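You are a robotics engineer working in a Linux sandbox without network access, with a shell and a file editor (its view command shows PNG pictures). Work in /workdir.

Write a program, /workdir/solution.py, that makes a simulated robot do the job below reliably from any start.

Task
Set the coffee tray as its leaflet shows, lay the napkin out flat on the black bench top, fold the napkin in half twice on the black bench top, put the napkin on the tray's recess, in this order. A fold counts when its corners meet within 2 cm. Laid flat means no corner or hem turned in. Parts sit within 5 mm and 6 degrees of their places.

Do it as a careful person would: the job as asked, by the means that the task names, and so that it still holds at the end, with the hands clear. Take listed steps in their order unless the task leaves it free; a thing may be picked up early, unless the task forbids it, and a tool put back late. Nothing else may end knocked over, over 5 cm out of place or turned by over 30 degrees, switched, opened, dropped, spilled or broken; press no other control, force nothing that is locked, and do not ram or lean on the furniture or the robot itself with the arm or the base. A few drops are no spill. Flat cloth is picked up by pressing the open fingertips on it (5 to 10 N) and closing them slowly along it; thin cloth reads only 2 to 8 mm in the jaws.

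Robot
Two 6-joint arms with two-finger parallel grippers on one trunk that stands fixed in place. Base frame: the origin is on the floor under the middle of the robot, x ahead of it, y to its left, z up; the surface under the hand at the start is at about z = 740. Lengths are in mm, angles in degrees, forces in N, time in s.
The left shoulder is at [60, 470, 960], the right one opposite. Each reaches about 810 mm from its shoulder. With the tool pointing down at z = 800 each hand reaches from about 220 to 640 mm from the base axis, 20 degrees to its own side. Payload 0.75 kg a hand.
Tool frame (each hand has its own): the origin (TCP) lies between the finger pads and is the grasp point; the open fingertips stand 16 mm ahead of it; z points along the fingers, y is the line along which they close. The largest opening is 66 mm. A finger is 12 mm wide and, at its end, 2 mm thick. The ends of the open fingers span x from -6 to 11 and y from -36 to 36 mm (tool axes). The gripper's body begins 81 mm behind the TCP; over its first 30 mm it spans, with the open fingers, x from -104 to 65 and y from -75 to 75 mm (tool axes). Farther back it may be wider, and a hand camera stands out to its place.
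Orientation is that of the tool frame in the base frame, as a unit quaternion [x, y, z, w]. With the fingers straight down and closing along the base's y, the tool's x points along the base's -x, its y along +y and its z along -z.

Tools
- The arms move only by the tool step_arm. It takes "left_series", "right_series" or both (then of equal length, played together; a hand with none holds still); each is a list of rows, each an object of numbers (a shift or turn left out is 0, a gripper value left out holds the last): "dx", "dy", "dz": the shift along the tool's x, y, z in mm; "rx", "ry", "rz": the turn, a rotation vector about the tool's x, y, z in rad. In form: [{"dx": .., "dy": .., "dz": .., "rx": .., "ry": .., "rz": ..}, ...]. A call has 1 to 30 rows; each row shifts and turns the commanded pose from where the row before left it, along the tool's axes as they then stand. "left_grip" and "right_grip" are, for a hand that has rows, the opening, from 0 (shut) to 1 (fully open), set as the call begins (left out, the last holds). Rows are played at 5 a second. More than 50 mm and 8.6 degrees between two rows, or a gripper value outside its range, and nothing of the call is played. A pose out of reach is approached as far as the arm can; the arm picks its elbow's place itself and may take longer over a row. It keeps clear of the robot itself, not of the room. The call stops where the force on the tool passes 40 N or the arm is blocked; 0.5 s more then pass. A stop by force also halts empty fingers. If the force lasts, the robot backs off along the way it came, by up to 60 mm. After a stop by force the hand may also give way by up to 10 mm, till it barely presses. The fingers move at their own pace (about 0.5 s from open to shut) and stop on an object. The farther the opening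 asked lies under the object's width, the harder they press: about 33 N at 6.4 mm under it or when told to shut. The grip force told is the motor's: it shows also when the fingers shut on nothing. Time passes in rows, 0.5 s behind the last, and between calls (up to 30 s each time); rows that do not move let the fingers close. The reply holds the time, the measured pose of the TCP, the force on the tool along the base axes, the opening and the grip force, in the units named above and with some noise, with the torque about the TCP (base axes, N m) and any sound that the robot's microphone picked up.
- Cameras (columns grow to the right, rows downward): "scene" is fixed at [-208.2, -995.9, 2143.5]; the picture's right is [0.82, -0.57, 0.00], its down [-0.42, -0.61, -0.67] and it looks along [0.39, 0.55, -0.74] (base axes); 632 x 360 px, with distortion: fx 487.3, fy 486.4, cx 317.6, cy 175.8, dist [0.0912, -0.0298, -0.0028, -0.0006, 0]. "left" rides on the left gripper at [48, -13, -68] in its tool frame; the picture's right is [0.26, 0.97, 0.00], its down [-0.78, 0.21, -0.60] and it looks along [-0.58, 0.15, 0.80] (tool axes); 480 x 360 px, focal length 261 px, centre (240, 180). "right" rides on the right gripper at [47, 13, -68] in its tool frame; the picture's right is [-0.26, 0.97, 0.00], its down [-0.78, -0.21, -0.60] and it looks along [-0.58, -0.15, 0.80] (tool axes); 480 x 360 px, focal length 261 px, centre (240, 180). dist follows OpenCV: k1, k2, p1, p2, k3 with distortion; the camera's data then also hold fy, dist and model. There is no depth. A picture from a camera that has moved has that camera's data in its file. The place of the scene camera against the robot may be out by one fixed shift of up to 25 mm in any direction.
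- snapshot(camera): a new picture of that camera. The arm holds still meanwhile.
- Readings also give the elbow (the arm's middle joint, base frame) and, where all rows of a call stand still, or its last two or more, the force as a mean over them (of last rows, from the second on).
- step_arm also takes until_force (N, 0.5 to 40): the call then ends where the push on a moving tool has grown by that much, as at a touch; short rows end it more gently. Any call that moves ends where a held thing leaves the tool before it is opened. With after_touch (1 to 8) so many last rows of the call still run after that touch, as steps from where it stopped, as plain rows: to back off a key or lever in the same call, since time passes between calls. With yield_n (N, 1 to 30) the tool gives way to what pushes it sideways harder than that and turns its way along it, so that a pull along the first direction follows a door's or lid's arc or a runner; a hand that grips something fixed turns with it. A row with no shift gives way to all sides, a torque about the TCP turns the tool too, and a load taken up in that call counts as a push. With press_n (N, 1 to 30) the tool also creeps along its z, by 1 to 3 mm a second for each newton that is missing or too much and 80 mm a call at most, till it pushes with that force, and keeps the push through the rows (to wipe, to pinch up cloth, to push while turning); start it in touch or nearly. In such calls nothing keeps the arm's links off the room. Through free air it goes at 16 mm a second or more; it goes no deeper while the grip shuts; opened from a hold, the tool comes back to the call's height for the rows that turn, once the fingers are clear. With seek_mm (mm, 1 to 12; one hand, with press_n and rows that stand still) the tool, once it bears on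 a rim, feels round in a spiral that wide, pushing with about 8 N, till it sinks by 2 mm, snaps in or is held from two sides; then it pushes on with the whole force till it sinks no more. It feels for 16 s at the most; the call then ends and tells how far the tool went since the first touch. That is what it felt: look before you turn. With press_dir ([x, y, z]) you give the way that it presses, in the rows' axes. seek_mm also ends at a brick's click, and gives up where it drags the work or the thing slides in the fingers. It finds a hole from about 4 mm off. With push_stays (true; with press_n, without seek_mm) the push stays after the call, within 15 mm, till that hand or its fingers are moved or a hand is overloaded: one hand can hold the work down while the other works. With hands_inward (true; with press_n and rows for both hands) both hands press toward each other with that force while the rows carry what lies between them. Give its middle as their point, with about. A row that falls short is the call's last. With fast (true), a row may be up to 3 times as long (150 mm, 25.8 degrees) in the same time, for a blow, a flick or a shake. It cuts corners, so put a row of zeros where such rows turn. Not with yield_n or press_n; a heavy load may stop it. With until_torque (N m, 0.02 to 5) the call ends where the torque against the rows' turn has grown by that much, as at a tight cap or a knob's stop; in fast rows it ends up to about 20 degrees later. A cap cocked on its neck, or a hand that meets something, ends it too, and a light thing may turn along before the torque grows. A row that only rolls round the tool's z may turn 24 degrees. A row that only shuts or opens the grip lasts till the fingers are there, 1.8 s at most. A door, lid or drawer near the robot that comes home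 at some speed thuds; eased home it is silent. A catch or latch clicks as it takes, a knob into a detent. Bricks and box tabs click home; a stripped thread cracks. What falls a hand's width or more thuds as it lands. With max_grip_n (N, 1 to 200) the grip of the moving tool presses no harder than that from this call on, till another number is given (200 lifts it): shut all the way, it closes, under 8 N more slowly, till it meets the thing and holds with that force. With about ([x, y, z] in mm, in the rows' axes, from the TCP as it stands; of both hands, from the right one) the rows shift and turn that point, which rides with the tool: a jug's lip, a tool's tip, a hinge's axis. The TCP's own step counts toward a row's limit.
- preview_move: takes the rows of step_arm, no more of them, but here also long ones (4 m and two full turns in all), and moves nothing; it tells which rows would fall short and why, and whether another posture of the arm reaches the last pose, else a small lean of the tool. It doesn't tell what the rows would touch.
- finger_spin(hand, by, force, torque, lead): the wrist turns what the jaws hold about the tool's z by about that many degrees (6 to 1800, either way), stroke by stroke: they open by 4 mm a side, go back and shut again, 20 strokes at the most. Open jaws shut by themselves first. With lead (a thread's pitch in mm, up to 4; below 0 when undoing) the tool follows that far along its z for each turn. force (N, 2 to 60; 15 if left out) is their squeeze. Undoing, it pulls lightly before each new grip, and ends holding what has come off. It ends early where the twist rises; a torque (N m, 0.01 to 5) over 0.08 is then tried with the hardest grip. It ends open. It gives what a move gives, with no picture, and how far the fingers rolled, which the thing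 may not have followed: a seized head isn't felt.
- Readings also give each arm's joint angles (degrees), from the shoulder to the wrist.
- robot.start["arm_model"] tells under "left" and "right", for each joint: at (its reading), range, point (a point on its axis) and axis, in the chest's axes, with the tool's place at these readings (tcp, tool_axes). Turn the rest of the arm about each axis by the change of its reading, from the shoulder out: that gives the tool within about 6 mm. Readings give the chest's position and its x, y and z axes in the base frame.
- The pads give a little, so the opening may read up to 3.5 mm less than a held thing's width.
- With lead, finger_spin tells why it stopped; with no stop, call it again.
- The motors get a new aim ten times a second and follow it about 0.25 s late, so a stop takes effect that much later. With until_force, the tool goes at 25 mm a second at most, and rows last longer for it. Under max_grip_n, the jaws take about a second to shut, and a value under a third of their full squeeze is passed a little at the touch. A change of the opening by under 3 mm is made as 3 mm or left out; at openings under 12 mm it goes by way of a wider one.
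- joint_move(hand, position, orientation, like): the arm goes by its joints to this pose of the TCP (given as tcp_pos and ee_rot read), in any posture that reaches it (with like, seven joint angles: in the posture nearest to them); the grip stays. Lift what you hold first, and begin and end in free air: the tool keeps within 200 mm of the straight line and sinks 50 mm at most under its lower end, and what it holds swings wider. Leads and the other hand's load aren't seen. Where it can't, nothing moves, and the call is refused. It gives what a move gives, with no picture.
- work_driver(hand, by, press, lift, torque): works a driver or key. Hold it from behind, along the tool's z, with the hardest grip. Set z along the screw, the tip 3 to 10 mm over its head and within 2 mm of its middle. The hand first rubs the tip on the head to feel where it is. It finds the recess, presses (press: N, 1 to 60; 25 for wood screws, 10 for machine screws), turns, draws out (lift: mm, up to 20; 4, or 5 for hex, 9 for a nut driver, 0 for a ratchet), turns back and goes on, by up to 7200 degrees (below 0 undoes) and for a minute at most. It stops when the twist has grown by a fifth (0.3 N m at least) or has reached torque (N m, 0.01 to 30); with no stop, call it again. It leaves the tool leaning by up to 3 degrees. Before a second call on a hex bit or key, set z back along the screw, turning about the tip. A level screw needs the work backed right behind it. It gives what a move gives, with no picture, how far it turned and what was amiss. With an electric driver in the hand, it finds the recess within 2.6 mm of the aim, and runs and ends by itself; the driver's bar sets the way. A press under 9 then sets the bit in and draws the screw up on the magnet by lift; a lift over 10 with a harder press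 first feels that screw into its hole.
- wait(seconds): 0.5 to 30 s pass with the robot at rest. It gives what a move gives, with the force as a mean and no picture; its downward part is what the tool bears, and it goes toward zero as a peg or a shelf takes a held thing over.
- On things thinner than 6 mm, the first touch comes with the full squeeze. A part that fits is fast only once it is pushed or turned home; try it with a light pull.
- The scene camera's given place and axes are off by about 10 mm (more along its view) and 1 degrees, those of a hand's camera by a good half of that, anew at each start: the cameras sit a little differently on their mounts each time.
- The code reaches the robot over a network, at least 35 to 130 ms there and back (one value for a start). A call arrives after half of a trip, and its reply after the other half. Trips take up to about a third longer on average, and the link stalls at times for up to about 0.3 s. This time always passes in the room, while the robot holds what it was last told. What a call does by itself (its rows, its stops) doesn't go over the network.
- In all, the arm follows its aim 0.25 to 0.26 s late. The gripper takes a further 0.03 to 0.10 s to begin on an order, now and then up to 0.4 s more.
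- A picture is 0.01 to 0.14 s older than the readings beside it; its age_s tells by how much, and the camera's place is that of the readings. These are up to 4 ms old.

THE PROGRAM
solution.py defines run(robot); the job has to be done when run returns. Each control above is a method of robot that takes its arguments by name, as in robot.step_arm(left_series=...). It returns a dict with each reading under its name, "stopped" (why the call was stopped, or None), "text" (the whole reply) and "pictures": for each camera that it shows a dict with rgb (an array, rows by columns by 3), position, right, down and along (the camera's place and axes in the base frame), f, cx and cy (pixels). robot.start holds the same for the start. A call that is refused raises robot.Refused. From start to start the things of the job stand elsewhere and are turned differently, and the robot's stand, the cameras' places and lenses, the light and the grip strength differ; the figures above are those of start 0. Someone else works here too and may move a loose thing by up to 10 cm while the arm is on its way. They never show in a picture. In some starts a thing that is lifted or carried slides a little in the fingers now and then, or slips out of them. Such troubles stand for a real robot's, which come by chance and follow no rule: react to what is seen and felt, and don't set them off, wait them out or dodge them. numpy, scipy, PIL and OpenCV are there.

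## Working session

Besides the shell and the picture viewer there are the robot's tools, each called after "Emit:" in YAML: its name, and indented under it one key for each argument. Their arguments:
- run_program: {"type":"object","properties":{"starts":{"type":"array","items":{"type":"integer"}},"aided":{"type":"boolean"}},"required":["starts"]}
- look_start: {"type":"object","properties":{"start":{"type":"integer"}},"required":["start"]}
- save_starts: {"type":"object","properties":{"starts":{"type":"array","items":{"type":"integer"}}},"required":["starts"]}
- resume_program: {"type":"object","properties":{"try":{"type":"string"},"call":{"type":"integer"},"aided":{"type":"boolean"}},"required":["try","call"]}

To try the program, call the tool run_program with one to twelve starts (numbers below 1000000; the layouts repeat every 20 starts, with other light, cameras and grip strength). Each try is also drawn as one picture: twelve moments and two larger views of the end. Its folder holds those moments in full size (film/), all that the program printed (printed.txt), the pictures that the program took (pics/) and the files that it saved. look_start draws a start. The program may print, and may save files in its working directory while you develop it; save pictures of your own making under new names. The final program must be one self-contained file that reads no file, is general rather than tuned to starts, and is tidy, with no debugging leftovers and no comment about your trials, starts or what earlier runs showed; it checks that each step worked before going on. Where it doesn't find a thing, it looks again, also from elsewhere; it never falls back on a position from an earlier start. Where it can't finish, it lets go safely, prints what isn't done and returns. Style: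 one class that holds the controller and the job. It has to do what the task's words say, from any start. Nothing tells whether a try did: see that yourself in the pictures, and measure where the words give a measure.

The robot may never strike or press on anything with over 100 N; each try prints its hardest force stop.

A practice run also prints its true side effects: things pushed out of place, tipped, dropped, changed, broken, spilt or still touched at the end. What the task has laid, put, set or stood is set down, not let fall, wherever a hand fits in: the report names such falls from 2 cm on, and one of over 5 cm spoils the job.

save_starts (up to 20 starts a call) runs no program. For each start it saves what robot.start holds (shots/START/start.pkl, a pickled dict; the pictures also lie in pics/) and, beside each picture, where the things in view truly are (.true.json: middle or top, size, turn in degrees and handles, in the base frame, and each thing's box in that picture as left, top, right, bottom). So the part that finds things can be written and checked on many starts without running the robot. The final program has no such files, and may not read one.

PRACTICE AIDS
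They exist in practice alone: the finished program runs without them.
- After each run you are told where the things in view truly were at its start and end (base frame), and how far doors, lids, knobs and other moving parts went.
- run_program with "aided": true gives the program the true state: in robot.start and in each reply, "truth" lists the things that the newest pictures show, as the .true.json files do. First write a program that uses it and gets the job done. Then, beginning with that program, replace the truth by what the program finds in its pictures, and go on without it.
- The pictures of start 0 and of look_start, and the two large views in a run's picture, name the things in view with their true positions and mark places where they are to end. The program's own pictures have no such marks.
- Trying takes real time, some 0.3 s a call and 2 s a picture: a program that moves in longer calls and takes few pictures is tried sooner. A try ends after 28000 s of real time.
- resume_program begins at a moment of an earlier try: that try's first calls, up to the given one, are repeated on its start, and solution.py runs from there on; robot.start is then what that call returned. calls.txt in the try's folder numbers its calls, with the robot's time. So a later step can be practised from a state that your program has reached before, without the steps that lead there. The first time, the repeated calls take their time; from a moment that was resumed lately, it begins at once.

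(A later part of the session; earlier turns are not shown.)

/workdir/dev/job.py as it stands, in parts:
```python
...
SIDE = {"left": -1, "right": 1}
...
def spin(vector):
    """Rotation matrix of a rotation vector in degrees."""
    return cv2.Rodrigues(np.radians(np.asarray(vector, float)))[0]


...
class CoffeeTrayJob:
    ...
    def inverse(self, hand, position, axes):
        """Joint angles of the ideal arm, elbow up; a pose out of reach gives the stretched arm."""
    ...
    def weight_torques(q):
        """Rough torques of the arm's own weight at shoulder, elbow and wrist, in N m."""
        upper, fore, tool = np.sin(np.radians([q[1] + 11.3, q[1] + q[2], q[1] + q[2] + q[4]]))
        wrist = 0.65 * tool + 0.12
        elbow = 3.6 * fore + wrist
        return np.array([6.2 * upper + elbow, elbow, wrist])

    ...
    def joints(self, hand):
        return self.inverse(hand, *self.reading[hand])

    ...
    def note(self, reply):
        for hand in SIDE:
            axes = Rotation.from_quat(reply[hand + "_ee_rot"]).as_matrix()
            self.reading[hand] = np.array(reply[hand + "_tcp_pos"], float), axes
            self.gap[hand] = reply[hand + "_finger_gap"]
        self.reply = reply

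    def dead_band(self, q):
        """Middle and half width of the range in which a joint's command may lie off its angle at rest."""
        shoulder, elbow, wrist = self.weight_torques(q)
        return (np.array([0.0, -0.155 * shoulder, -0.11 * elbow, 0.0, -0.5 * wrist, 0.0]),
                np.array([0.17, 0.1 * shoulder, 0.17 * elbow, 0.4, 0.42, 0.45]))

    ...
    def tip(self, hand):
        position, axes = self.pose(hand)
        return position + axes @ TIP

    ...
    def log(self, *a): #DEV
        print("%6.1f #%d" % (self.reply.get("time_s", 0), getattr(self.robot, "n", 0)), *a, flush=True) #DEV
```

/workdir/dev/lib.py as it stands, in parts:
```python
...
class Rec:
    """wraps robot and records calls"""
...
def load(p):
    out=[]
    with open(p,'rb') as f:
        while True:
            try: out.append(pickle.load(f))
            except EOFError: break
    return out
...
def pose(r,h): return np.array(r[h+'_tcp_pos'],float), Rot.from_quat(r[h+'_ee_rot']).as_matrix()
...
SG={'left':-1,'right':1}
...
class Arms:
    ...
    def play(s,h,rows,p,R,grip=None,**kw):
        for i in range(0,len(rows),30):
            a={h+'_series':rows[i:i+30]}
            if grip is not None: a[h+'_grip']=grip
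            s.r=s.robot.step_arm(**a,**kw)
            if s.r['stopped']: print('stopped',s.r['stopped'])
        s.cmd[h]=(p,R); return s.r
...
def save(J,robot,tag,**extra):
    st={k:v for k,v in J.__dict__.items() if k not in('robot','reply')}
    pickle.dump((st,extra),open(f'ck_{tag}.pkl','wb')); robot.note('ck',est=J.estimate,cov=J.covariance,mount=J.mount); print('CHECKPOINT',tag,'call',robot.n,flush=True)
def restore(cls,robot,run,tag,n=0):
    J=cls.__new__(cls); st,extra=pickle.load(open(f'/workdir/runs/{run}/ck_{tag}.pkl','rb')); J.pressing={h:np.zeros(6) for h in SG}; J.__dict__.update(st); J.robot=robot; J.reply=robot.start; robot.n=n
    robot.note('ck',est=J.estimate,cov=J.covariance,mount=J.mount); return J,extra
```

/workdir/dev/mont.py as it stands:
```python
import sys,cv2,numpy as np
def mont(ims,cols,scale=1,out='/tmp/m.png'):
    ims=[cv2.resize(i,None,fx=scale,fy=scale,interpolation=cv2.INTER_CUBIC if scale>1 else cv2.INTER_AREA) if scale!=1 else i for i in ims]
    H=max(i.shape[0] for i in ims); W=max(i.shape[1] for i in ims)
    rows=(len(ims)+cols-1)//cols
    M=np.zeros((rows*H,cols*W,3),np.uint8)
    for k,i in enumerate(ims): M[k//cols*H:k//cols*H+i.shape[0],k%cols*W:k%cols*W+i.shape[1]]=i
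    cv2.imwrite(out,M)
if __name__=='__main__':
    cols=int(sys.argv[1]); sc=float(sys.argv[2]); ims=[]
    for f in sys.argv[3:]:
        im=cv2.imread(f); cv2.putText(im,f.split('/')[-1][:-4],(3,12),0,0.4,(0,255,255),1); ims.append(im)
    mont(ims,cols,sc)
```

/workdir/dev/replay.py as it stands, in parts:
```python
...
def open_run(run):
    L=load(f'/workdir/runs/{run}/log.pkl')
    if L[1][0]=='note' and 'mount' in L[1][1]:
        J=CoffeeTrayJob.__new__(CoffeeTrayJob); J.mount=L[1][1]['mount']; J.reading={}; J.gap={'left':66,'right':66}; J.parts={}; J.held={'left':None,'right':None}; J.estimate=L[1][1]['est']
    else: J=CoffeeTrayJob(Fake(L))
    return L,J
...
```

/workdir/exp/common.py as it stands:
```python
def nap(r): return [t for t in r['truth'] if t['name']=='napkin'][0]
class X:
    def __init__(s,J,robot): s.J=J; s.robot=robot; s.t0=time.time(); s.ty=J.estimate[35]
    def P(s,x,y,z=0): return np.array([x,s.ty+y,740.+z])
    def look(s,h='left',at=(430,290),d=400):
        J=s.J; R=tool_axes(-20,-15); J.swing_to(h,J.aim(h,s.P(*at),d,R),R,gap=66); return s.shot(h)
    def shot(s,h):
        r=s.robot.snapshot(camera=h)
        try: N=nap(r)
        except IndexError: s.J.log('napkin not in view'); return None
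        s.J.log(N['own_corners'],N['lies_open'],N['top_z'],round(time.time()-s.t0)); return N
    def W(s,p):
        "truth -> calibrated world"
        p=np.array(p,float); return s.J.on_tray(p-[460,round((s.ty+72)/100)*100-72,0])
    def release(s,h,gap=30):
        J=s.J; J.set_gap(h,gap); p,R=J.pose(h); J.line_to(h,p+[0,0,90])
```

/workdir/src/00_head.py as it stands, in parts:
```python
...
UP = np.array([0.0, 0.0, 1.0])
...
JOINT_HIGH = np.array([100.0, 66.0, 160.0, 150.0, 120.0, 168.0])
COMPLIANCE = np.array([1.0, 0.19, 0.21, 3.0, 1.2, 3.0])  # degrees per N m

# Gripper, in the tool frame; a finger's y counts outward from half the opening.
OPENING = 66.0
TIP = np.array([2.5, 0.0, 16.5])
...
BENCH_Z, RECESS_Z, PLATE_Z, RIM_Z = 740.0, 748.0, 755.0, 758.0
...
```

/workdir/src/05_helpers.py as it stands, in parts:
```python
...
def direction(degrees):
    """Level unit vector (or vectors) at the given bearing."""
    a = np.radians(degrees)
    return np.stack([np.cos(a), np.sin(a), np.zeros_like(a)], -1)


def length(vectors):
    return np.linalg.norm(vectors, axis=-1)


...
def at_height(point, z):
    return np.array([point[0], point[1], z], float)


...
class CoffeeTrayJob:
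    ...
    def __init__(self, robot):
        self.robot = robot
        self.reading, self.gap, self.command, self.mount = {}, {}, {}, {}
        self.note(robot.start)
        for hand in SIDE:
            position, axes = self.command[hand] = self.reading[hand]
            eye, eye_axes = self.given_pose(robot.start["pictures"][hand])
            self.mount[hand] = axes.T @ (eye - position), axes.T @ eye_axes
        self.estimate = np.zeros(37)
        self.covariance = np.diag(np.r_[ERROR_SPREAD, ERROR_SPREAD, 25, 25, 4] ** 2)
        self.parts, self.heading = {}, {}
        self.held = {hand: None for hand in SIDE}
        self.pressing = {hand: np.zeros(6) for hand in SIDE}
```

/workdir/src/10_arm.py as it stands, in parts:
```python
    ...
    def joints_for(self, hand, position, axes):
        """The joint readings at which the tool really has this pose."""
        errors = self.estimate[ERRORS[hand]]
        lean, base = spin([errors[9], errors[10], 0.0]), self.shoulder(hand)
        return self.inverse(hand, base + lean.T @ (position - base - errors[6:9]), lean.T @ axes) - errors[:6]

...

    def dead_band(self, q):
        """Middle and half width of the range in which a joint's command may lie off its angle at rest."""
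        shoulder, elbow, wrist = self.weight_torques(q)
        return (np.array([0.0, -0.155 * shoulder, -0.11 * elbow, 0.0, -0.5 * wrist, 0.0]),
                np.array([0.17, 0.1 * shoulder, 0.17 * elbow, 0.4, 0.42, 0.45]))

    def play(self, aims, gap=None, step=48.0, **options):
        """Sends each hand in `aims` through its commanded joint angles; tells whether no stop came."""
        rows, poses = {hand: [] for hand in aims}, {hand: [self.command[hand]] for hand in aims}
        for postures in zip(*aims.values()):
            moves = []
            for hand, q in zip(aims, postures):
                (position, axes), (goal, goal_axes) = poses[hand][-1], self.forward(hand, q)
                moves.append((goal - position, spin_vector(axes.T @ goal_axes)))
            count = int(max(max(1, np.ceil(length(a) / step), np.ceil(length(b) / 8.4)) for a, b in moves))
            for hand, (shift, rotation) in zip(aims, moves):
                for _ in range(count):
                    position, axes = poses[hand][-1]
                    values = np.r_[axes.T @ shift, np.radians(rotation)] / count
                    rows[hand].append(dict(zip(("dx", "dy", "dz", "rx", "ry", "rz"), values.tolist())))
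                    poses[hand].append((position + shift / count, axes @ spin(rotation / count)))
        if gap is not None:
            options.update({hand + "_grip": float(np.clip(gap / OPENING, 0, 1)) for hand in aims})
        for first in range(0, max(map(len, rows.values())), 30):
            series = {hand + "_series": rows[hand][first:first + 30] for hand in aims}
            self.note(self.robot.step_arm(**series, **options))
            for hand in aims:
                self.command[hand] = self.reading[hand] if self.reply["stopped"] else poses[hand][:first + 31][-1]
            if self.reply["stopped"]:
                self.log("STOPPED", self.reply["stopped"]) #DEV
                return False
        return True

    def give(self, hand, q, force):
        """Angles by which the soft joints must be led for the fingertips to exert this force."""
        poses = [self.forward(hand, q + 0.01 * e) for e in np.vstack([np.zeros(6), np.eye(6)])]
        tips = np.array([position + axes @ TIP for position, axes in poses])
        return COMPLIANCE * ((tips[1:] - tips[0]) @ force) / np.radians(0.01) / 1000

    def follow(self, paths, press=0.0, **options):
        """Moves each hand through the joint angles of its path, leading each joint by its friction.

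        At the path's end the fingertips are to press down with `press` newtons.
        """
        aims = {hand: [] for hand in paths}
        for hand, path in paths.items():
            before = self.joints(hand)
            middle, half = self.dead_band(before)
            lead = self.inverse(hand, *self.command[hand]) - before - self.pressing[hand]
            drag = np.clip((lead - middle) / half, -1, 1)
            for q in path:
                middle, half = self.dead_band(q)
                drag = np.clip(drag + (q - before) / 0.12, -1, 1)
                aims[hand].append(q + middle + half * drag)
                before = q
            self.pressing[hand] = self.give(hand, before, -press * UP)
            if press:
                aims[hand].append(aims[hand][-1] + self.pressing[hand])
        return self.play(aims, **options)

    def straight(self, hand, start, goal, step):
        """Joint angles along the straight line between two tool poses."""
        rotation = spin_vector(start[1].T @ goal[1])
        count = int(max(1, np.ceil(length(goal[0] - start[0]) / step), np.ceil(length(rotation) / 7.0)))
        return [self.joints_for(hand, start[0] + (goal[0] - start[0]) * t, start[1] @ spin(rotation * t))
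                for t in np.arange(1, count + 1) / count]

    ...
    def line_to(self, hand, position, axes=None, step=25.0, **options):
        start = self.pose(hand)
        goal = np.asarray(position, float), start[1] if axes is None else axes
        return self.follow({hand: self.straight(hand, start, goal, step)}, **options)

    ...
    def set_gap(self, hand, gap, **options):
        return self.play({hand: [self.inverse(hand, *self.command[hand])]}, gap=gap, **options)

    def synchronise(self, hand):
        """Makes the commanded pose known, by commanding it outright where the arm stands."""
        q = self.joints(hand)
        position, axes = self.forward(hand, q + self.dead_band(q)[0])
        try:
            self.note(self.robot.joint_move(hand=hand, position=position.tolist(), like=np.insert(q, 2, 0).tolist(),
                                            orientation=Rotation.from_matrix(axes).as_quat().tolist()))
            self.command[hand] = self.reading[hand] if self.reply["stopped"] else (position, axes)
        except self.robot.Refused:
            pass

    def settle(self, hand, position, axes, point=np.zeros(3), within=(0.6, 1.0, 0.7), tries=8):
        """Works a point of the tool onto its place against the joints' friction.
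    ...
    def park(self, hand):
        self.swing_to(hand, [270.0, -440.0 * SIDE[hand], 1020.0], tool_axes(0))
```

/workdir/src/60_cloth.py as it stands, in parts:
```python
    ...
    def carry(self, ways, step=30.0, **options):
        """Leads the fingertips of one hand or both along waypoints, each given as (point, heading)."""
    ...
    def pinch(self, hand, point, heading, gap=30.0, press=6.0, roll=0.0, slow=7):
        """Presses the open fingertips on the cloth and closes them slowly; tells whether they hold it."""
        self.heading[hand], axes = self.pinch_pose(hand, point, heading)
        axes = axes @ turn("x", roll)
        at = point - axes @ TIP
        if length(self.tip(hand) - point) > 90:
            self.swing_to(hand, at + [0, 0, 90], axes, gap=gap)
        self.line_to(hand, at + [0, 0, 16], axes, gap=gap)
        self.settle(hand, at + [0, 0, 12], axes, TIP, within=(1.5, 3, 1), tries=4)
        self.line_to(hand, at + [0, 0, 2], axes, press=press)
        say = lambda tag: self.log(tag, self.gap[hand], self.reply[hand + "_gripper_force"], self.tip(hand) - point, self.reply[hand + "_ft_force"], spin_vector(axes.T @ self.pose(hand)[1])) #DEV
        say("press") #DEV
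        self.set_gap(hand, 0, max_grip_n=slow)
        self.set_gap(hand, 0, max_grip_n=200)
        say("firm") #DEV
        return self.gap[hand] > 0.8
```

View /tmp/m.png

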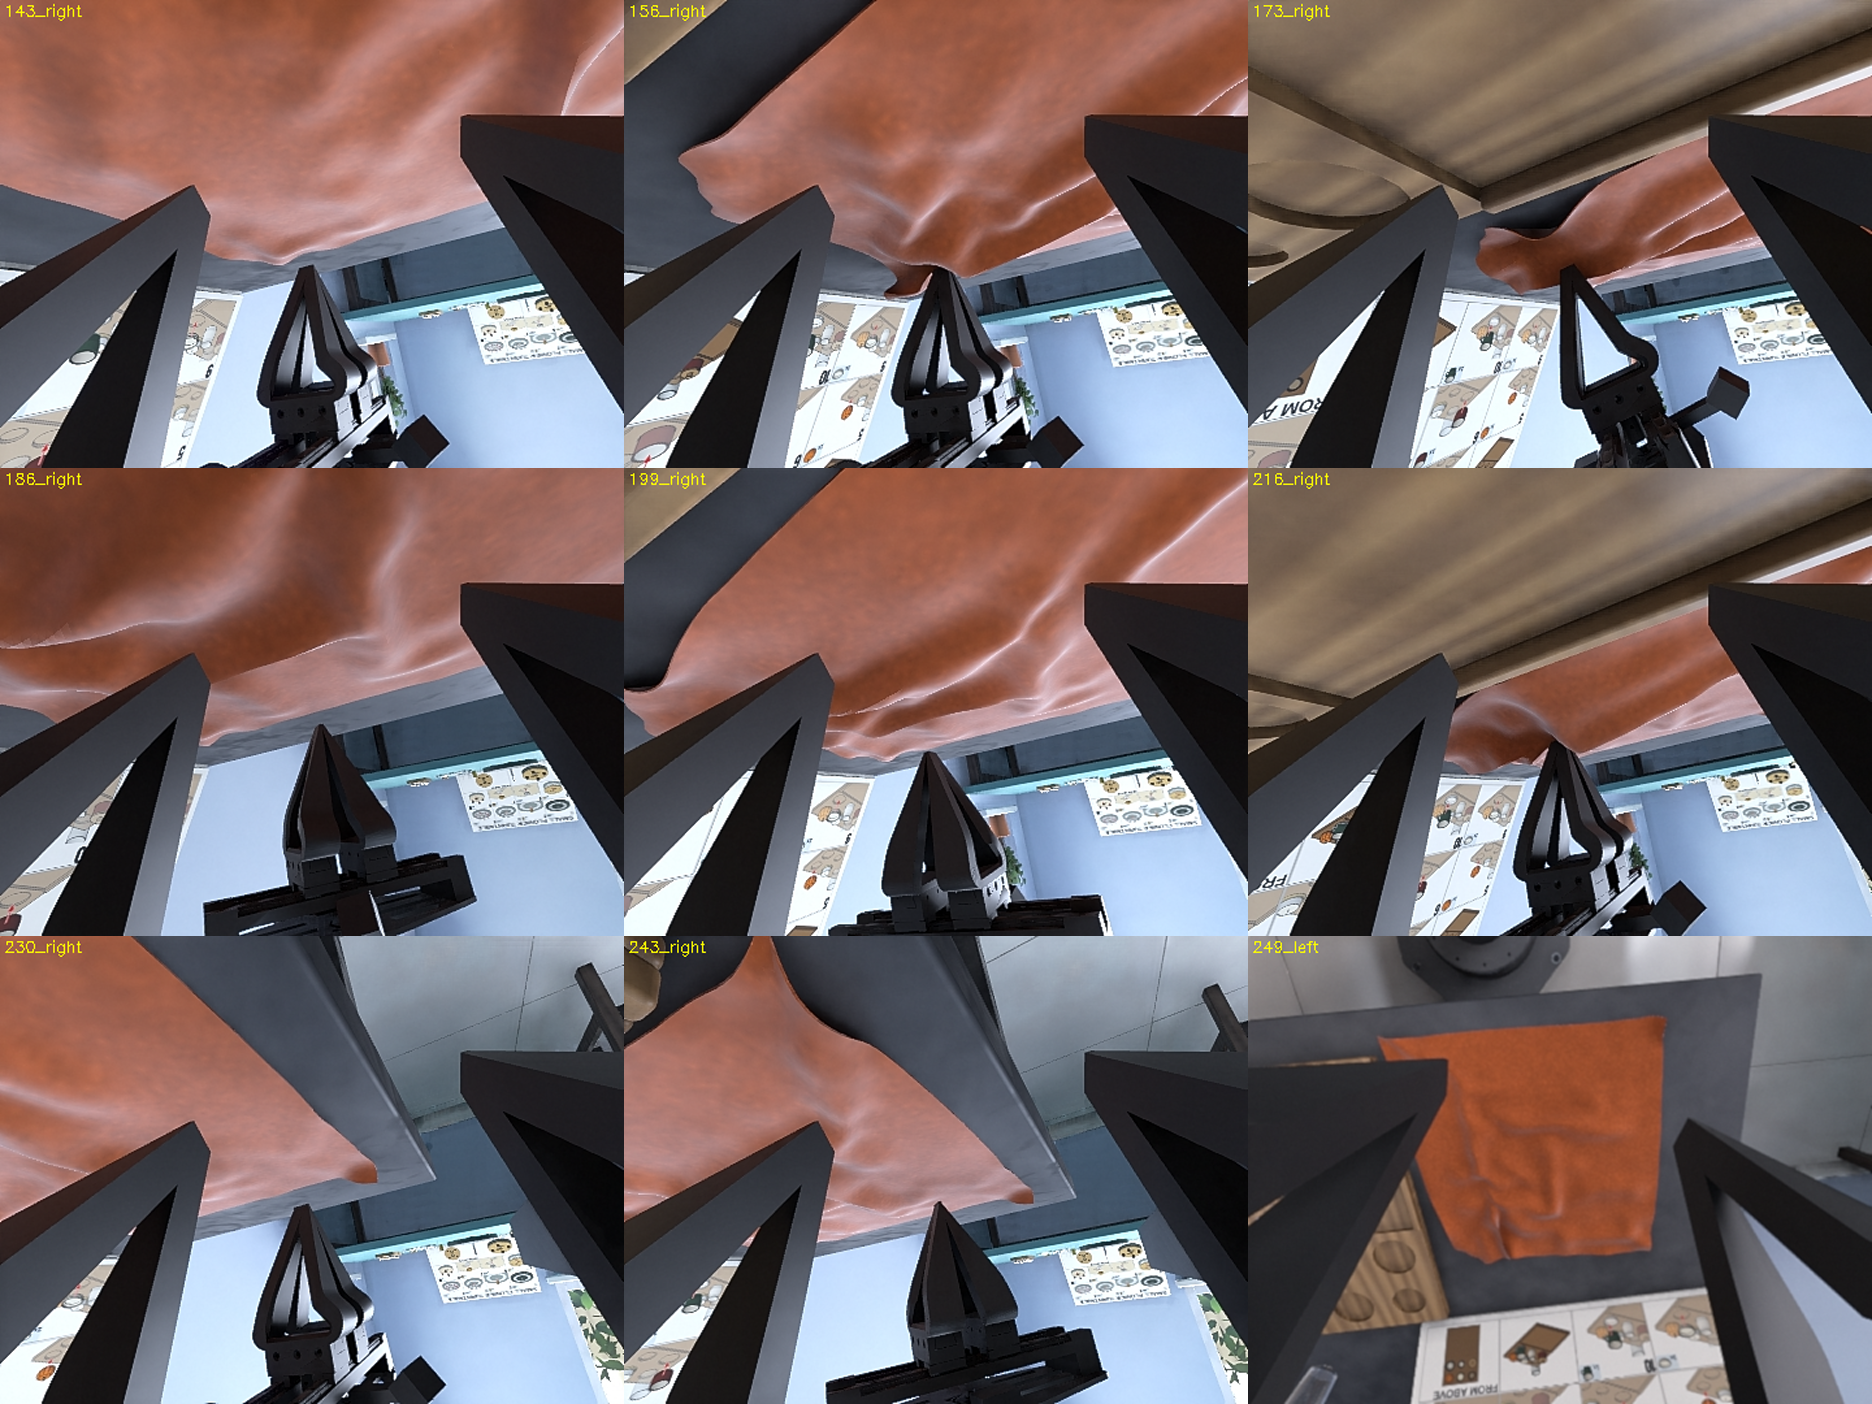

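```bash
cd /workdir && head -8 runs/016_start2/printed.txt; cat > dev/fric.py <<'E'
from replay import *
import sys
def series(run,cmd=None):
    L,J=open_run(run); cmd=dict(cmd or {}); n=0; last={}
    for name,kw,r in L[1:]:
        if name=='note': continue
        n+=1
        if name=='joint_move': cmd[kw['hand']]=(np.array(kw['position']),Rotation.from_quat(kw['orientation']).as_matrix())
        if 'left_tcp_pos' not in r: continue
        J.note(r)
        for h in SIDE:
            q=J.joints(h)
            if name=='step_arm' and h+'_series' in kw and h in cmd:
                p,R=cmd[h]
                for row in kw[h+'_series']:
                    p=p+R@[row['dx'],row['dy'],row['dz']]; R=R@spin(np.degrees([row['rx'],row['ry'],row['rz']]))
                cmd[h]=(p,R)
                if r['stopped']: cmd[h]=J.reading[h]
                else: yield J,n,h,q,last.get(h,q),J.inverse(h,p,R),r,kw
            last[h]=q
if __name__=='__main__':
    st,_=pickle.load(open('/workdir/runs/015_start2/ck_flat.pkl','rb'))
    for J,n,h,q,q0,c,r,kw in series('016_start2',st['command']):
        if h=='left' and 150<n+98<192:
            m,hf=J.dead_band(q); print(n+98,len(kw['left_series']),'dq',(q-q0)[:5],'lead',(c-q)[:5],'rel',((c-q-m)/hf)[:5],np.round(J.tip(h)[2],1),r['left_ft_force'][2])
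E
cd dev; python3 fric.py
```

```text
 156.8 #101 press 30.1 0.3 [-0.52 -1.14  0.39] [-7.4, 2.3, 10.6] [ 0.2  -0.25  0.26]
 163.2 #103 STOPPED stopped in row 1 (left hand): the force on the tool passed its limit at 40 N (the readings are from after the stop); the commanded pose is now the measured one
 163.2 #103 firm 0.0 0.1 [0.98 4.72 0.4 ] [-0.2, 0.6, 0.6] [ 0.17  0.09 -0.44]
--- 500 370 0 20 6 7
 173.7 #110 press 20.1 0.2 [2.4  0.43 3.96] [-7.1, 4.5, 2.4] [-0.04 -0.4   0.2 ]
 176.2 #112 firm 0.0 6.4 [ 3.42 -0.09  3.58] [-8.2, 4.8, 1.2] [-0.04 -0.52  0.2 ]
False 0.0
 177.0 #114 [[556.0, 246.0, 741.0], [268.0, 234.0, 753.0], [260.0, -32.0, 759.0], [514.0, -15.0, 741.0]] 0.89 759.0 15
151 1 dq [ 0.    0.01 -0.    0.   -0.01] lead [ 0.21  0.25  0.27  0.07 -0.53] rel [ 1.26  1.87  1.21  0.18 -1.16] 742.5 1.9
152 1 dq [-0.08 -2.43 -0.36  0.12  2.76] lead [ 0.21 -1.32  0.07  0.09 -0.54] rel [ 1.26 -0.17  0.78  0.24 -1.17] 764.0 -4.9
154 2 dq [ 0.09  2.14  0.1  -0.1  -2.46] lead [ 0.12  0.1   0.62  0.15 -0.85] rel [ 0.73  1.69  1.9   0.38 -1.91] 745.9 2.5
155 1 dq [-0.03  0.03 -0.01  0.08 -0.12] lead [ 0.15  0.08  0.62  0.08 -0.74] rel [ 0.89  1.65  1.91  0.19 -1.64] 745.7 2.4
156 4 dq [ -0.1  -10.1   -3.56  -0.12  12.79] lead [ 0.03 -1.23 -0.06  0.2  -0.29] rel [ 0.16 -0.1   0.53  0.5  -0.57] 845.3 -4.9
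158 19 dq [  7.62  10.08 -17.05   0.5    7.19] lead [ 0.24  0.3  -0.37  0.38 -0.09] rel [ 1.4   1.91  0.03  0.96 -0.09] 840.0 1.0
159 4 dq [  0.12   6.5    3.42  -0.06 -10.05] lead [ 0.19  0.48  0.03  0.48 -0.21] rel [ 1.09  2.11  0.7   1.2  -0.38] 763.9 2.2
160 1 dq [-0.06  1.31 -0.05  0.12 -0.57] lead [ 0.21  0.53 -0.78  0.26  0.07] rel [ 1.21  2.17 -0.77  0.65  0.29] 752.1 1.8
161 2 dq [ 0.02  0.78 -0.86 -0.23 -0.61] lead [ 0.24  0.18  0.05  0.29 -0.62] rel [ 1.4   1.76  0.74  0.72 -1.35] 748.9 2.2
162 1 dq [ 0.02  0.01  0.07 -0.13 -0.19] lead [ 0.22  0.17 -0.01  0.41 -0.43] rel [ 1.27  1.75  0.62  1.04 -0.89] 748.5 2.1
163 1 dq [ 0.    0.01  0.    0.   -0.01] lead [ 0.22  0.16 -0.01  0.41 -0.42] rel [ 1.27  1.74  0.62  1.04 -0.87] 748.4 2.1
164 1 dq [ 0.03 -1.96 -1.43 -0.03  2.82] lead [ 0.11 -1.79  0.53  0.42 -0.76] rel [ 0.65 -0.53  1.58  1.05 -1.68] 773.2 -4.0
166 3 dq [ 0.05  1.45  1.9  -0.05 -3.7 ] lead [ 0.02 -0.04  0.66  0.41 -0.58] rel [ 0.1   1.5   1.84  1.03 -1.24] 751.1 2.8
167 1 dq [-0.    0.04  0.12 -0.   -0.04] lead [ 0.02 -0.08  0.54  0.42 -0.53] rel [ 0.11  1.46  1.62  1.04 -1.13] 750.2 2.6
168 5 dq [-0.13 -9.03 -3.12 -0.01 11.01] lead [-0.04 -1.15 -1.24  0.38  0.76] rel [-0.22  0.18 -1.4   0.95  1.95] 848.1 -4.3
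170 13 dq [  6.31  13.96 -24.64  -2.85  10.89] lead [ 0.13  0.01 -0.17  0.46 -0.14] rel [ 0.77  1.56  0.38  1.15 -0.18] 839.9 0.0
171 4 dq [ 0.06  5.32  4.46  0.58 -9.59] lead [ 0.1   0.04  0.56  0.59 -0.69] rel [ 0.58  1.59  1.57  1.47 -1.5 ] 763.4 1.2
172 1 dq [-0.34  1.02  0.23  0.39 -0.63] lead [ 0.19 -0.05  0.72  0.38 -0.69] rel [ 1.14  1.5   1.85  0.96 -1.51] 751.9 2.9
173 1 dq [ 0.05 -0.06  0.44 -0.42 -0.27] lead [ 0.44 -2.05  0.53 -0.03 -0.3 ] rel [ 2.57 -0.63  1.53 -0.07 -0.57] 750.4 -5.2
174 1 dq [ 0.27 -0.03 -1.27  0.07  1.06] lead [ 0.34 -1.9   0.24  0.38 -0.6 ] rel [ 2.02 -0.46  1.05  0.96 -1.28] 757.1 -4.8
175 1 dq [-0.01 -0.03  0.56  0.08 -0.62] lead [-0.12 -1.78  0.68  0.51 -0.77] rel [-0.73 -0.34  1.77  1.28 -1.7 ] 754.6 -4.3
176 2 dq [-0.17  1.17  0.14  0.12 -0.91] lead [ 0.01 -0.01  0.89  0.31 -0.77] rel [ 0.07  1.54  2.13  0.76 -1.71] 742.1 3.9
177 1 dq [-0.02  0.38 -0.76  0.03  0.71] lead [ 0.03 -0.39  1.65  0.28 -1.48] rel [ 0.21  1.13  3.4   0.7  -3.4 ] 742.1 5.1
178 1 dq [0. 0. 0. 0. 0.] lead [ 0.03 -0.39  1.65  0.28 -1.48] rel [ 0.21  1.13  3.4   0.7  -3.4 ] 742.1 5.8
179 1 dq [-0.02 -1.14 -2.35 -0.02  3.33] lead [ 0.02 -2.71  2.05  0.41 -1.43] rel [ 0.15 -1.31  4.    1.02 -3.28] 765.4 -3.5
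181 2 dq [ 0.01  0.4   3.24 -0.03 -4.13] lead [ 0.1   0.38 -0.17  0.23 -0.03] rel [0.57 1.96 0.37 0.59 0.08] 745.2 2.2
182 1 dq [ 0.02  0.34 -0.18 -0.05  0.25] lead [ 0.07  0.05  0.01  0.29 -0.27] rel [ 0.44  1.6   0.66  0.71 -0.52] 742.6 1.8
183 5 dq [-0.14 -6.8  -5.94  0.11 12.08] lead [ 0.06 -2.32  0.58  0.39 -0.65] rel [ 0.35 -0.94  1.58  0.97 -1.41] 841.6 -4.0
185 6 dq [ -2.93 -37.62  69.11   1.97 -30.13] lead [-0.33 -0.79 -0.05  0.87  0.13] rel [-1.91  0.2   0.56  2.18  0.44] 833.8 -3.0
186 4 dq [ -0.26   9.44   2.31   0.17 -11.26] lead [ 0.01  0.66 -0.1   0.82 -0.63] rel [ 0.08  2.61  0.42  2.05 -1.38] 761.8 2.5
187 1 dq [ 0.01  1.28 -0.03  0.42 -1.33] lead [ 0.28  0.7  -0.71  0.82 -0.08] rel [ 1.63  2.68 -1.07  2.06 -0.07] 753.4 1.5
188 1 dq [ 0.22  0.09 -0.23 -0.    0.46] lead [ 0.26  0.62 -0.72  0.66  0.3 ] rel [ 1.52  2.53 -1.11  1.66  0.82] 753.5 1.5
189 2 dq [ 0.09  0.91 -0.12 -0.45 -1.44] lead [-0.01  0.65 -0.15  0.83 -0.47] rel [-0.04  2.58  0.28  2.09 -1.  ] 747.8 2.8
190 1 dq [-0.07  0.22  0.01  0.26 -0.07] lead [ 0.06  0.42 -0.16  0.58 -0.4 ] rel [ 0.35  2.22  0.26  1.44 -0.83] 746.3 1.0
191 1 dq [-0.    0.02 -0.03 -0.    0.02] lead [ 0.06  0.4  -0.12  0.58 -0.42] rel [ 0.35  2.19  0.35  1.45 -0.88] 746.3 1.2
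```

```bash
cd /workdir/dev && cat > fric2.py <<'E'
from fric import *
G={'s0':[('013_start0',None),('012_start0',None),('009_start0',None)],'s3':[('009_start3',None),('011_start3',None)],'s6':[('009_start6',None)],
   's2':[('013_start2',None),('014_start2',('013_start2','kite')),('015_start2',('014_start2','tri')),('016_start2',('015_start2','flat'))]}
A={}
for g,runs in G.items():
    for run,ck in runs:
        cmd=pickle.load(open(f'/workdir/runs/{ck[0]}/ck_{ck[1]}.pkl','rb'))[0]['command'] if ck else None
        try:
          for J,n,h,q,q0,c,r,kw in series(run,cmd):
            if J.reading[h][0][2]>775 and np.abs(c-q).max()<4 and r[h+'_finger_gap']>5: A.setdefault((g,h),[]).append(np.r_[q,q-q0,c-q,J.weight_torques(q)])
        except Exception as e: print(run,e)
for k,D in A.items():
    D=np.array(D); print(k,len(D))
    for j in range(6):
        m=np.abs(D[:,6+j])>1; d=D[m]; s=np.sign(d[:,6+j])
        if m.sum()<8: continue
        t=d[:,18+{1:0,2:1,4:2}.get(j,0)]
        X=np.c_[np.ones(len(d)),s] if j in(0,3,5) else np.c_[np.ones(len(d)),s,t-t.mean(),s*(t-t.mean())]
        c=np.linalg.lstsq(X,d[:,12+j],rcond=None)[0]; print('  ',j,m.sum(),c,'res',(X@c-d[:,12+j]).std().round(2),'tmean',t.mean().round(1) if j in(1,2,4) else '')
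E
python3 fric2.py
```

```text
('s0', 'left') 22
   0 19 [-0.04  0.05] res 0.19 tmean 
   1 22 [-0.61  0.77 -0.19  0.02] res 0.29 tmean 6.6
   2 19 [-0.52  0.45 -0.75  0.04] res 0.28 tmean 3.5
   3 15 [0.07 0.15] res 0.13 tmean 
   4 22 [0.14 0.38 0.4  0.01] res 0.16 tmean 0.2
   5 20 [-0.02  0.13] res 0.21 tmean 
('s0', 'right') 13
   0 13 [-0.08  0.16] res 0.19 tmean 
   1 12 [-0.77  0.69 -0.13  0.11] res 0.14 tmean 5.2
   2 12 [-0.91  0.81  3.69 -3.85] res 0.17 tmean 3.6
   3 9 [-0.03  0.24] res 0.33 tmean 
   4 13 [-0.02  0.14 -0.91 -0.  ] res 0.24 tmean 0.3
   5 13 [0.04 0.15] res 0.31 tmean 
('s3', 'left') 10
   0 10 [-0.1   0.05] res 0.26 tmean 
   1 10 [-1.13  0.81 -0.2   0.07] res 0.26 tmean 7.2
   2 10 [-0.52  0.25  0.47 -1.07] res 0.56 tmean 3.9
   3 9 [-0.03  0.14] res 0.24 tmean 
   4 10 [-0.19 -0.08 -1.59 -0.49] res 0.24 tmean 0.3
   5 10 [0.   0.22] res 0.28 tmean 
('s3', 'right') 52
   0 11 [-0.05  0.04] res 0.17 tmean 
   1 15 [-0.85  0.65 -0.1  -0.03] res 0.2 tmean 6.1
   2 20 [-0.36  0.32  0.36 -0.48] res 0.46 tmean 3.6
   4 15 [0.11 0.47 0.4  0.99] res 0.24 tmean 0.2
   5 20 [0.1  0.32] res 0.24 tmean 
('s2', 'left') 45
   0 20 [-0.07  0.08] res 0.19 tmean 
   1 41 [-0.69  0.87 -0.15  0.01] res 0.33 tmean 7.7
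   2 42 [-0.21  0.47  0.14  0.04] res 0.61 tmean 3.4
   3 15 [0.21 0.1 ] res 0.28 tmean 
   4 42 [-0.27  0.26 -1.56 -1.5 ] res 0.43 tmean 0.1
   5 26 [-0.16  0.2 ] res 0.28 tmean 
('s2', 'right') 22
   0 20 [-0.21  0.  ] res 0.34 tmean 
   1 20 [-1.01  0.87 -0.27 -0.01] res 0.3 tmean 5.8
   2 21 [-0.04  0.42 -0.69 -0.03] res 0.51 tmean 3.4
   3 16 [0.03 0.72] res 0.71 tmean 
   4 19 [-0.27  0.15 -1.35  0.13] res 0.31 tmean 0.3
   5 20 [-0.06  0.7 ] res 0.61 tmean 
```

```bash
cd /workdir/dev && sed -i "s/,('016_start2',('015_start2','flat'))\]}/]}/" fric2.py && python3 fric2.py | tail -14; python3 - <<'E'
from fric import *
for run,ck in [('013_start2',None),('014_start2',('013_start2','kite')),('015_start2',('014_start2','tri'))]:
    cmd=pickle.load(open(f'/workdir/runs/{ck[0]}/ck_{ck[1]}.pkl','rb'))[0]['command'] if ck else None
    for J,n,h,q,q0,c,r,kw in series(run,cmd):
        if h=='left': m,hf=J.dead_band(q); print(run[:3],n,len(kw['left_series']),'q',q[:5].round(),'dq',(q-q0)[:5].round(1),'lead',(c-q)[:5],np.round(J.reading[h][0][2]),r['left_ft_force'][2])
E
```

```text
('s2', 'left') 18
   0 11 [-0.04  0.05] res 0.21 tmean 
   1 16 [-0.85  0.9  -0.19 -0.01] res 0.24 tmean 7.0
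   2 17 [-0.58  0.76 -0.44 -0.05] res 0.41 tmean 3.5
   3 10 [0.06 0.07] res 0.16 tmean 
   4 16 [-0.11  0.41 -1.18 -1.57] res 0.28 tmean 0.1
   5 14 [-0.01  0.24] res 0.24 tmean 
('s2', 'right') 14
   0 12 [-0.08  0.13] res 0.19 tmean 
   1 12 [-0.74  0.64 -0.15  0.05] res 0.21 tmean 4.8
   2 13 [-0.46  0.57 -2.06  1.88] res 0.25 tmean 3.5
   3 8 [-0.06  0.43] res 0.34 tmean 
   4 12 [-0.13  0.05 -0.6  -0.54] res 0.16 tmean 0.2
   5 12 [0.03 0.48] res 0.24 tmean 
013 2 13 q [  8. -28. 124.  -0.  84.] dq [-55.  -62.   81.4  -0.4 -20. ] lead [-0.38 -0.53  0.49 -0.09 -1.  ] 1021.0 2.0
013 6 15 q [61. 47. 42. -1. 82.] dq [ 52.3  75.2 -82.1  -0.6  -1.9] lead [-0.41 -0.3  -1.31 -0.04  0.06] 924.0 -1.4
013 8 5 q [45. 48. 50. 13. 74.] dq [-15.4   0.6   8.1  14.3  -8.2] lead [ 0.24 -1.75  0.2   0.4  -0.44] 881.0 0.6
013 10 19 q [66. 59. 35. -5. 51.] dq [ 20.5  10.6 -15.1 -18.9 -22.9] lead [-0.11 -0.67 -0.56 -0.22 -0.7 ] 884.0 0.8
013 12 9 q [57. 48. 45.  1. 42.] dq [ -8.5 -11.   10.1   6.9  -9.4] lead [ 0.02 -2.19 -0.45 -0.13 -0.23] 964.0 -2.3
013 14 18 q [  7. -27. 124.   3.  86.] dq [-49.9 -74.6  79.2   1.4  44.6] lead [-0.15 -0.94  0.28  0.12 -0.11] 1017.0 1.4
013 29 9 q [51. 17. 75.  8. 99.] dq [ 43.5  44.3 -50.    5.2  12.6] lead [ 0.13  0.22 -1.63  0.02  0.55] 1026.0 -3.3
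013 31 14 q [31. 31. 87.  2. 65.] dq [-19.7  13.6  12.4  -6.1 -34.3] lead [-0.13 -0.04 -0.12  0.19 -0.46] 848.0 3.1
013 32 4 q [31. 39. 89.  3. 55.] dq [  0.1   8.1   2.2   0.7 -10. ] lead [ 0.09 -0.23 -0.03  0.4  -0.71] 772.0 3.4
013 33 1 q [31. 39. 89.  3. 54.] dq [ 0.1  0.4 -0.1  0.1 -0.9] lead [ 0.09 -0.24 -0.7   0.22 -0.26] 768.0 2.5
013 35 1 q [31. 41. 89.  3. 52.] dq [ 0.   1.4 -0.5 -0.  -1.3] lead [ 0.07  0.   -0.4  -0.11 -0.53] 759.0 8.5
013 36 1 q [31. 41. 89.  3. 52.] dq [-0.   0.   0.   0.  -0.8] lead [ 0.09 -0.02 -0.4  -0.12  0.26] 759.0 7.5
013 37 1 q [31. 41. 89.  3. 52.] dq [ 0.  -0.   0.1  0.  -0. ] lead [ 0.09  0.03 -0.47 -0.12  0.28] 759.0 5.7
013 38 21 q [60. 22. 36.  3. 95.] dq [ 28.5 -18.3 -53.1   0.7  43.2] lead [ 0.26 -1.58 -0.69 -0.31 -0.51] 1197.0 -1.5
013 42 22 q [20. 64. 39.  2. 77.] dq [-39.4  42.1   4.9  -1.  -18.7] lead [-0.25 -0.2  -0.59  0.09  0.15] 763.0 2.0
014 7 15 q [19. 24. 60.  2. 99.] dq [ -1.  -41.   20.7  -0.1  22.3] lead [-0.25 -1.43 -0.95  0.13  1.06] 1043.0 1.7
014 9 1 q [ 17.  28.  56.   3. 100.] dq [-2.   3.8 -4.2  0.3  0.7] lead [-0.18 -0.04 -2.08  0.23  0.81] 1033.0 -3.5
014 13 15 q [ 34.  16. 139.   3.  27.] dq [ 16.9 -12.   83.1   0.8 -72.1] lead [ 0.34 -0.15 -0.23  0.    0.36] 762.0 3.4
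014 14 1 q [ 34.  16. 139.   4.  27.] dq [ 0.   0.2  0.1  0.1 -0.1] lead [ 0.3  -0.3  -0.31 -0.09  0.49] 761.0 2.1
014 15 4 q [ 34.  -1. 136.   2.  47.] dq [ -0.1 -16.8  -3.1  -1.1  20.2] lead [-0.16 -1.12 -0.82  0.04  0.33] 850.0 -5.5
014 16 8 q [ 51.  25.  62.  11. 108.] dq [ 16.4  25.6 -73.6   8.3  60.8] lead [ 0.15 -0.28 -1.48  0.17  0.8 ] 1035.0 -3.5
014 18 7 q [39. 38. 73.  2. 71.] dq [-11.7  13.9  11.   -8.6 -37.4] lead [-0.12 -0.55  0.34 -0.06 -0.61] 847.0 2.2
014 19 4 q [39. 45. 76.  3. 60.] dq [  0.1   7.    3.    0.9 -10.3] lead [ 0.09 -0.43 -0.15 -0.09  0.04] 770.0 2.0
014 21 1 q [39. 47. 75.  2. 59.] dq [ 0.1  1.6 -1.  -0.5 -1.3] lead [ 0.07 -0.15 -0.22 -0.34 -0.58] 760.0 8.6
014 22 1 q [39. 47. 76.  2. 58.] dq [ 0.  -0.2  0.4 -0.  -0.8] lead [-0.14  0.36  0.41 -0.08 -0.09] 760.0 15.9
014 23 1 q [39. 47. 76.  2. 58.] dq [-0.2  0.  -0.  -0.1 -0.1] lead [ 0.08  0.33  0.42 -0.    0.02] 760.0 14.4
014 24 1 q [39. 47. 76.  2. 58.] dq [0. 0. 0. 0. 0.] lead [ 0.08  0.33  0.42 -0.    0.02] 760.0 15.2
015 1 7 q [39. 39. 73.  2. 71.] dq [0. 0. 0. 0. 0.] lead [-0.05 -0.51  0.18 -0.15 -0.43] 847.0 2.8
015 2 3 q [39. 46. 75.  3. 62.] dq [ 0.5  7.   2.4  0.4 -9.3] lead [-0.12 -0.66  0.36  0.25 -0.59] 772.0 3.0
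015 3 1 q [39. 46. 76.  3. 61.] dq [-0.2  0.1  0.5  0.1 -1.1] lead [-0.19 -0.55  0.03 -0.46 -0.06] 769.0 2.0
015 4 2 q [39. 47. 75.  2. 59.] dq [ 0.1  1.2 -0.5 -0.9 -1.2] lead [-0.29  0.1  -0.4   0.09  0.04] 760.0 10.0
015 5 1 q [39. 47. 75.  2. 59.] dq [-0.   0.2 -0.4 -0.1 -0.1] lead [-0.26 -0.11 -0.01  0.15  0.11] 760.0 8.9
015 6 1 q [39. 47. 75.  2. 59.] dq [0. 0. 0. 0. 0.] lead [-0.26 -0.11 -0.01  0.15  0.11] 760.0 8.4
015 7 1 q [39. 47. 75.  2. 59.] dq [ 0.1 -0.1  0.1  0.1 -0.1] lead [-0.33 -0.04 -0.1   0.05  0.21] 760.0 9.2
015 8 4 q [39. 38. 73.  2. 70.] dq [-0.1 -8.8 -2.2  0.2 10.9] lead [-0.16 -1.81 -1.53  0.04  0.76] 850.0 -4.4
015 10 1 q [39. 41. 69.  3. 73.] dq [-0.   2.3 -3.8  0.8  2.6] lead [-0.12 -0.18 -1.54 -0.02  0.64] 847.0 0.1
015 11 3 q [39. 48. 72.  2. 63.] dq [ 0.1  6.7  2.7 -0.7 -9.5] lead [ 0.03 -0.26 -0.38 -0.08  0.01] 773.0 2.9
015 12 1 q [39. 48. 71.  3. 63.] dq [-0.   0.8 -0.2  0.4 -0.3] lead [ 0.03 -0.38 -1.04  0.14  0.25] 767.0 2.7
015 13 1 q [39. 48. 70.  3. 64.] dq [-0.  -0.  -1.1  0.2  0.6] lead [ 0.03 -1.96 -0.35 -0.06 -0.04] 772.0 -2.8
015 14 1 q [39. 48. 71.  3. 63.] dq [ 0.  -0.1  0.8 -0.2 -0.4] lead [-0.01 -2.14 -0.05 -0.29 -0.16] 769.0 -5.2
015 15 2 q [39. 49. 71.  2. 62.] dq [ 0.1  0.9  0.1 -0.5 -1.1] lead [-0.09  0.22  0.13 -0.08 -0.38] 760.0 11.7
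015 16 1 q [39. 49. 71.  2. 62.] dq [-0.2  0.1 -0.2  0.1 -0.2] lead [ 0.07  0.15  0.29 -0.14 -0.14] 760.0 12.2
015 17 1 q [39. 49. 71.  2. 62.] dq [-0.  0. -0. -0.  0.] lead [ 0.08  0.13  0.32 -0.14 -0.16] 760.0 11.4
015 18 1 q [40. 49. 71.  2. 62.] dq [ 0.4  0.1 -0.1  0.2  0.1] lead [-0.35  0.05  0.46 -0.33 -0.24] 760.0 11.6
015 19 5 q [39. 41. 68.  2. 73.] dq [-0.1 -8.5 -2.6 -0.3 11.2] lead [-0.12 -1.88 -1.27 -0.01  0.33] 851.0 -4.7
015 21 1 q [39. 42. 66.  3. 74.] dq [-0.6  1.5 -2.2  0.8  0.7] lead [-0.05  0.05 -1.86  0.04  1.1 ] 848.0 0.3
015 22 3 q [39. 49. 68.  2. 65.] dq [ 0.2  6.8  2.4 -0.4 -9.1] lead [ 0.18 -0.3  -0.27 -0.35  0.12] 773.0 1.5
015 23 1 q [39. 50. 68.  2. 65.] dq [-0.   0.7 -0.3  0.  -0. ] lead [ 0.15 -0.44 -0.83 -0.3   0.37] 768.0 1.3
015 24 2 q [39. 51. 68.  2. 63.] dq [ 0.1  1.  -0.3 -0.1 -1.7] lead [ 0.11  0.05 -0.35 -0.16  0.19] 760.0 8.9
015 25 1 q [39. 51. 68.  2. 63.] dq [-0.1  0.1 -0.1 -0.3  0.1] lead [ 0.25 -0.02 -0.21  0.13  0.08] 760.0 9.5
015 26 1 q [39. 51. 68.  2. 63.] dq [0. 0. 0. 0. 0.] lead [ 0.25 -0.02 -0.21  0.13  0.08] 760.0 8.4
015 27 15 q [ 30.  31.  38.   3. 110.] dq [ -9.1 -20.2 -29.2   0.8  47.3] lead [-0.36 -1.57 -1.97  0.1   1.  ] 1095.0 -2.8
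015 29 21 q [ 47.  24. 122.   3.  36.] dq [ 17.2  -7.   84.    0.  -74.6] lead [-0.15 -1.04  0.22  0.22 -0.13] 762.0 -1.3
015 31 1 q [ 47.  24. 123.   3.  36.] dq [-0.   0.   0.2 -0.3 -0.2] lead [-0.14 -1.05  0.    0.48  0.1 ] 761.0 -1.7
015 32 4 q [ 47.  11. 120.   2.  51.] dq [ -0.2 -12.7  -3.   -0.3  15.8] lead [-0.09 -2.07 -0.43 -0.1   0.6 ] 848.0 -4.7
015 36 6 q [ 51.  24.  63.  11. 108.] dq [  3.8  13.1 -56.7   8.3  56.4] lead [ 0.28  0.15 -2.    0.21  1.03] 1036.0 -2.6
```

```bash
cd /workdir && python3 - <<'E'
s=open('src/10_arm.py').read()
a=s.index('    def dead_band(self'); b=s.index('    def play(self')
s=s[:a]+'''    def dead_band(self, hand, q):
        """Middle and half width of the range in which a joint's command may lie off its angle at rest."""
        shoulder, elbow, wrist = self.weight_torques(q)
        low, high = self.friction[hand]
        half = np.array([0.15, 0.45 + 0.05 * shoulder, 0.18 * elbow, 0.3, 0.42, 0.35])
        return (np.array([0.0, 0.15 - 0.15 * shoulder, -0.14 * elbow, 0.0, 0.0, 0.0]) + (high + low) / 2,
                np.maximum(half + (high - low) / 2, 0.4 * half))

'''+s[b:]
s=s.replace('self.dead_band(before)','self.dead_band(hand, before)').replace('self.dead_band(q)','self.dead_band(hand, q)')
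a=s.index('    def follow(self'); b=s.index('    def straight(self')
s=s[:a]+'''    def follow(self, paths, **options):
        """Moves each hand through the joint angles of its path, leading each joint by its friction."""
        aims, ways = {hand: [] for hand in paths}, {}
        for hand, path in paths.items():
            if hand in self.adrift and self.tip(hand)[2] > RIM_Z + 60 and not self.held[hand]:
                self.synchronise(hand)
            first = before = self.joints(hand)
            middle, half = self.dead_band(hand, before)
            drag = np.clip((self.inverse(hand, *self.command[hand]) - before - middle) / half, -1, 1)
            for q in path:
                middle, half = self.dead_band(hand, q)
                drag = np.clip(drag + (q - before) / 0.12, -1, 1)
                aims[hand].append(q + middle + half * drag)
                before = q
            ways[hand] = np.where((before - first) * drag > 1.0, np.trunc(drag), 0)
        if not self.play(aims, **options):
            return False
        for hand, way in ways.items():
            if len(paths) == 1 and hand not in self.adrift and self.tip(hand)[2] > BENCH_Z + 10:
                short = np.clip(paths[hand][-1] - self.joints(hand), -0.6, 0.6)
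                self.friction[hand] += 0.3 * short * np.array([way < 0, way > 0])
        return True

    def bear_down(self, hand, force, floor, tries=5):
        """Leads the fingertips down until they press with this force; `floor` is where they should touch."""
        felt = self.reply[hand + "_ft_force"][2] - FREE_FORCE
        for _ in range(tries):
            q, (position, axes) = self.joints(hand), self.pose(hand)
            air = np.clip(self.tip(hand)[2] - floor, 0, 8) if felt < 2.5 else 0.0
            lead = self.joints_for(hand, position - air * UP, axes) - q + self.give(hand, q, (felt - force) * UP)
            aim = self.inverse(hand, *self.command[hand]) + lead
            if not self.play({hand: [aim, aim, aim]}):
                return False
            felt = self.reply.get(hand + "_mean force", self.reply[hand + "_ft_force"])[2] - FREE_FORCE
            if felt > force - 1.5:
                return True
        return False

'''+s[b:]
s=s.replace('''            if self.reply["stopped"]:
                self.log(''','''            if self.reply["stopped"]:
                self.adrift.update(aims)
                self.log(''')
s=s.replace('''            self.command[hand] = self.reading[hand] if self.reply["stopped"] else (position, axes)
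''','''            self.command[hand] = self.reading[hand] if self.reply["stopped"] else (position, axes)
            self.adrift.discard(hand)
''')
open('src/10_arm.py','w').write(s)
s=open('src/00_head.py').read()
s=s.replace("  # degrees per N m\n","  # degrees per N m\nFREE_FORCE = 2.0  # the upward force that friction makes a hand read on its way down\n")
open('src/00_head.py','w').write(s)
s=open('src/05_helpers.py').read()
s=s.replace("        self.pressing = {hand: np.zeros(6) for hand in SIDE}\n","        self.friction = {hand: np.zeros((2, 6)) for hand in SIDE}\n        self.adrift = set()\n")
open('src/05_helpers.py','w').write(s)
s=open('src/60_cloth.py').read()
s=s.replace('''        self.line_to(hand, at + [0, 0, 16], axes, gap=gap)
        self.settle(hand, at + [0, 0, 12], axes, TIP, within=(1.5, 3, 1), tries=4)
        self.line_to(hand, at + [0, 0, 2], axes, press=press)
''','''        self.line_to(hand, at + [0, 0, 16], axes, gap=gap)
        self.settle(hand, at + [0, 0, 12], axes, TIP, within=(2.5, 6, 1), tries=3)
        self.line_to(hand, at + [0, 0, 3], axes)
        self.bear_down(hand, press, point[2] + 2)
''')
open('src/60_cloth.py','w').write(s)
s=open('dev/lib.py').read()
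s=s.replace("J.pressing={h:np.zeros(6) for h in SG};","J.friction={h:np.zeros((2,6)) for h in SG}; J.adrift=set();")
open('dev/lib.py','w').write(s)
E
cat > exp/cloth6.py <<'E'
exec(open('/workdir/exp/common.py').read())
def run(robot):
    robot=Rec(robot); J,e=restore(CoffeeTrayJob,robot,'015_start2','flat',98); x=X(J,robot); P=x.P; N=e['N']
    C=x.W(N['own_corners'])
    for h,k,d in (('right',2,45),('left',1,-45)):
        g=at_height(C[k]+34*direction(d),740)
        for t in range(3):
            if J.pinch(h,g,d+90,gap=36): break
            x.release(h)
    hr,hl=J.heading['right'],J.heading['left']; w=length((J.tip('left')-J.tip('right'))[:2]); print(hr,hl,w); w=236
    def both(pts,**kw): J.carry({'right':[(P(a,160,z),hr) for a,z in pts],'left':[(P(a,160+w,z),hl) for a,z in pts]},**kw)
    both([(320,100),(420,250),(500,310),(630,310)]); J.log(J.gap,J.reply['left_ft_force'],J.reply['right_ft_force']); x.shot('scene')
    both([(630,275),(555,245),(400,90),(295,3)])
    x.shot('scene')
    for h in SIDE:
        J.bear_down(h,3,742); J.set_gap(h,44); J.log(J.tip(h)); x.release(h,44)
    J.park('right'); N=x.look(); save(J,robot,'flat',N=N); print(J.friction)
E
python3 dev/build.py exp/cloth6.py
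```

```text
(no output)
```

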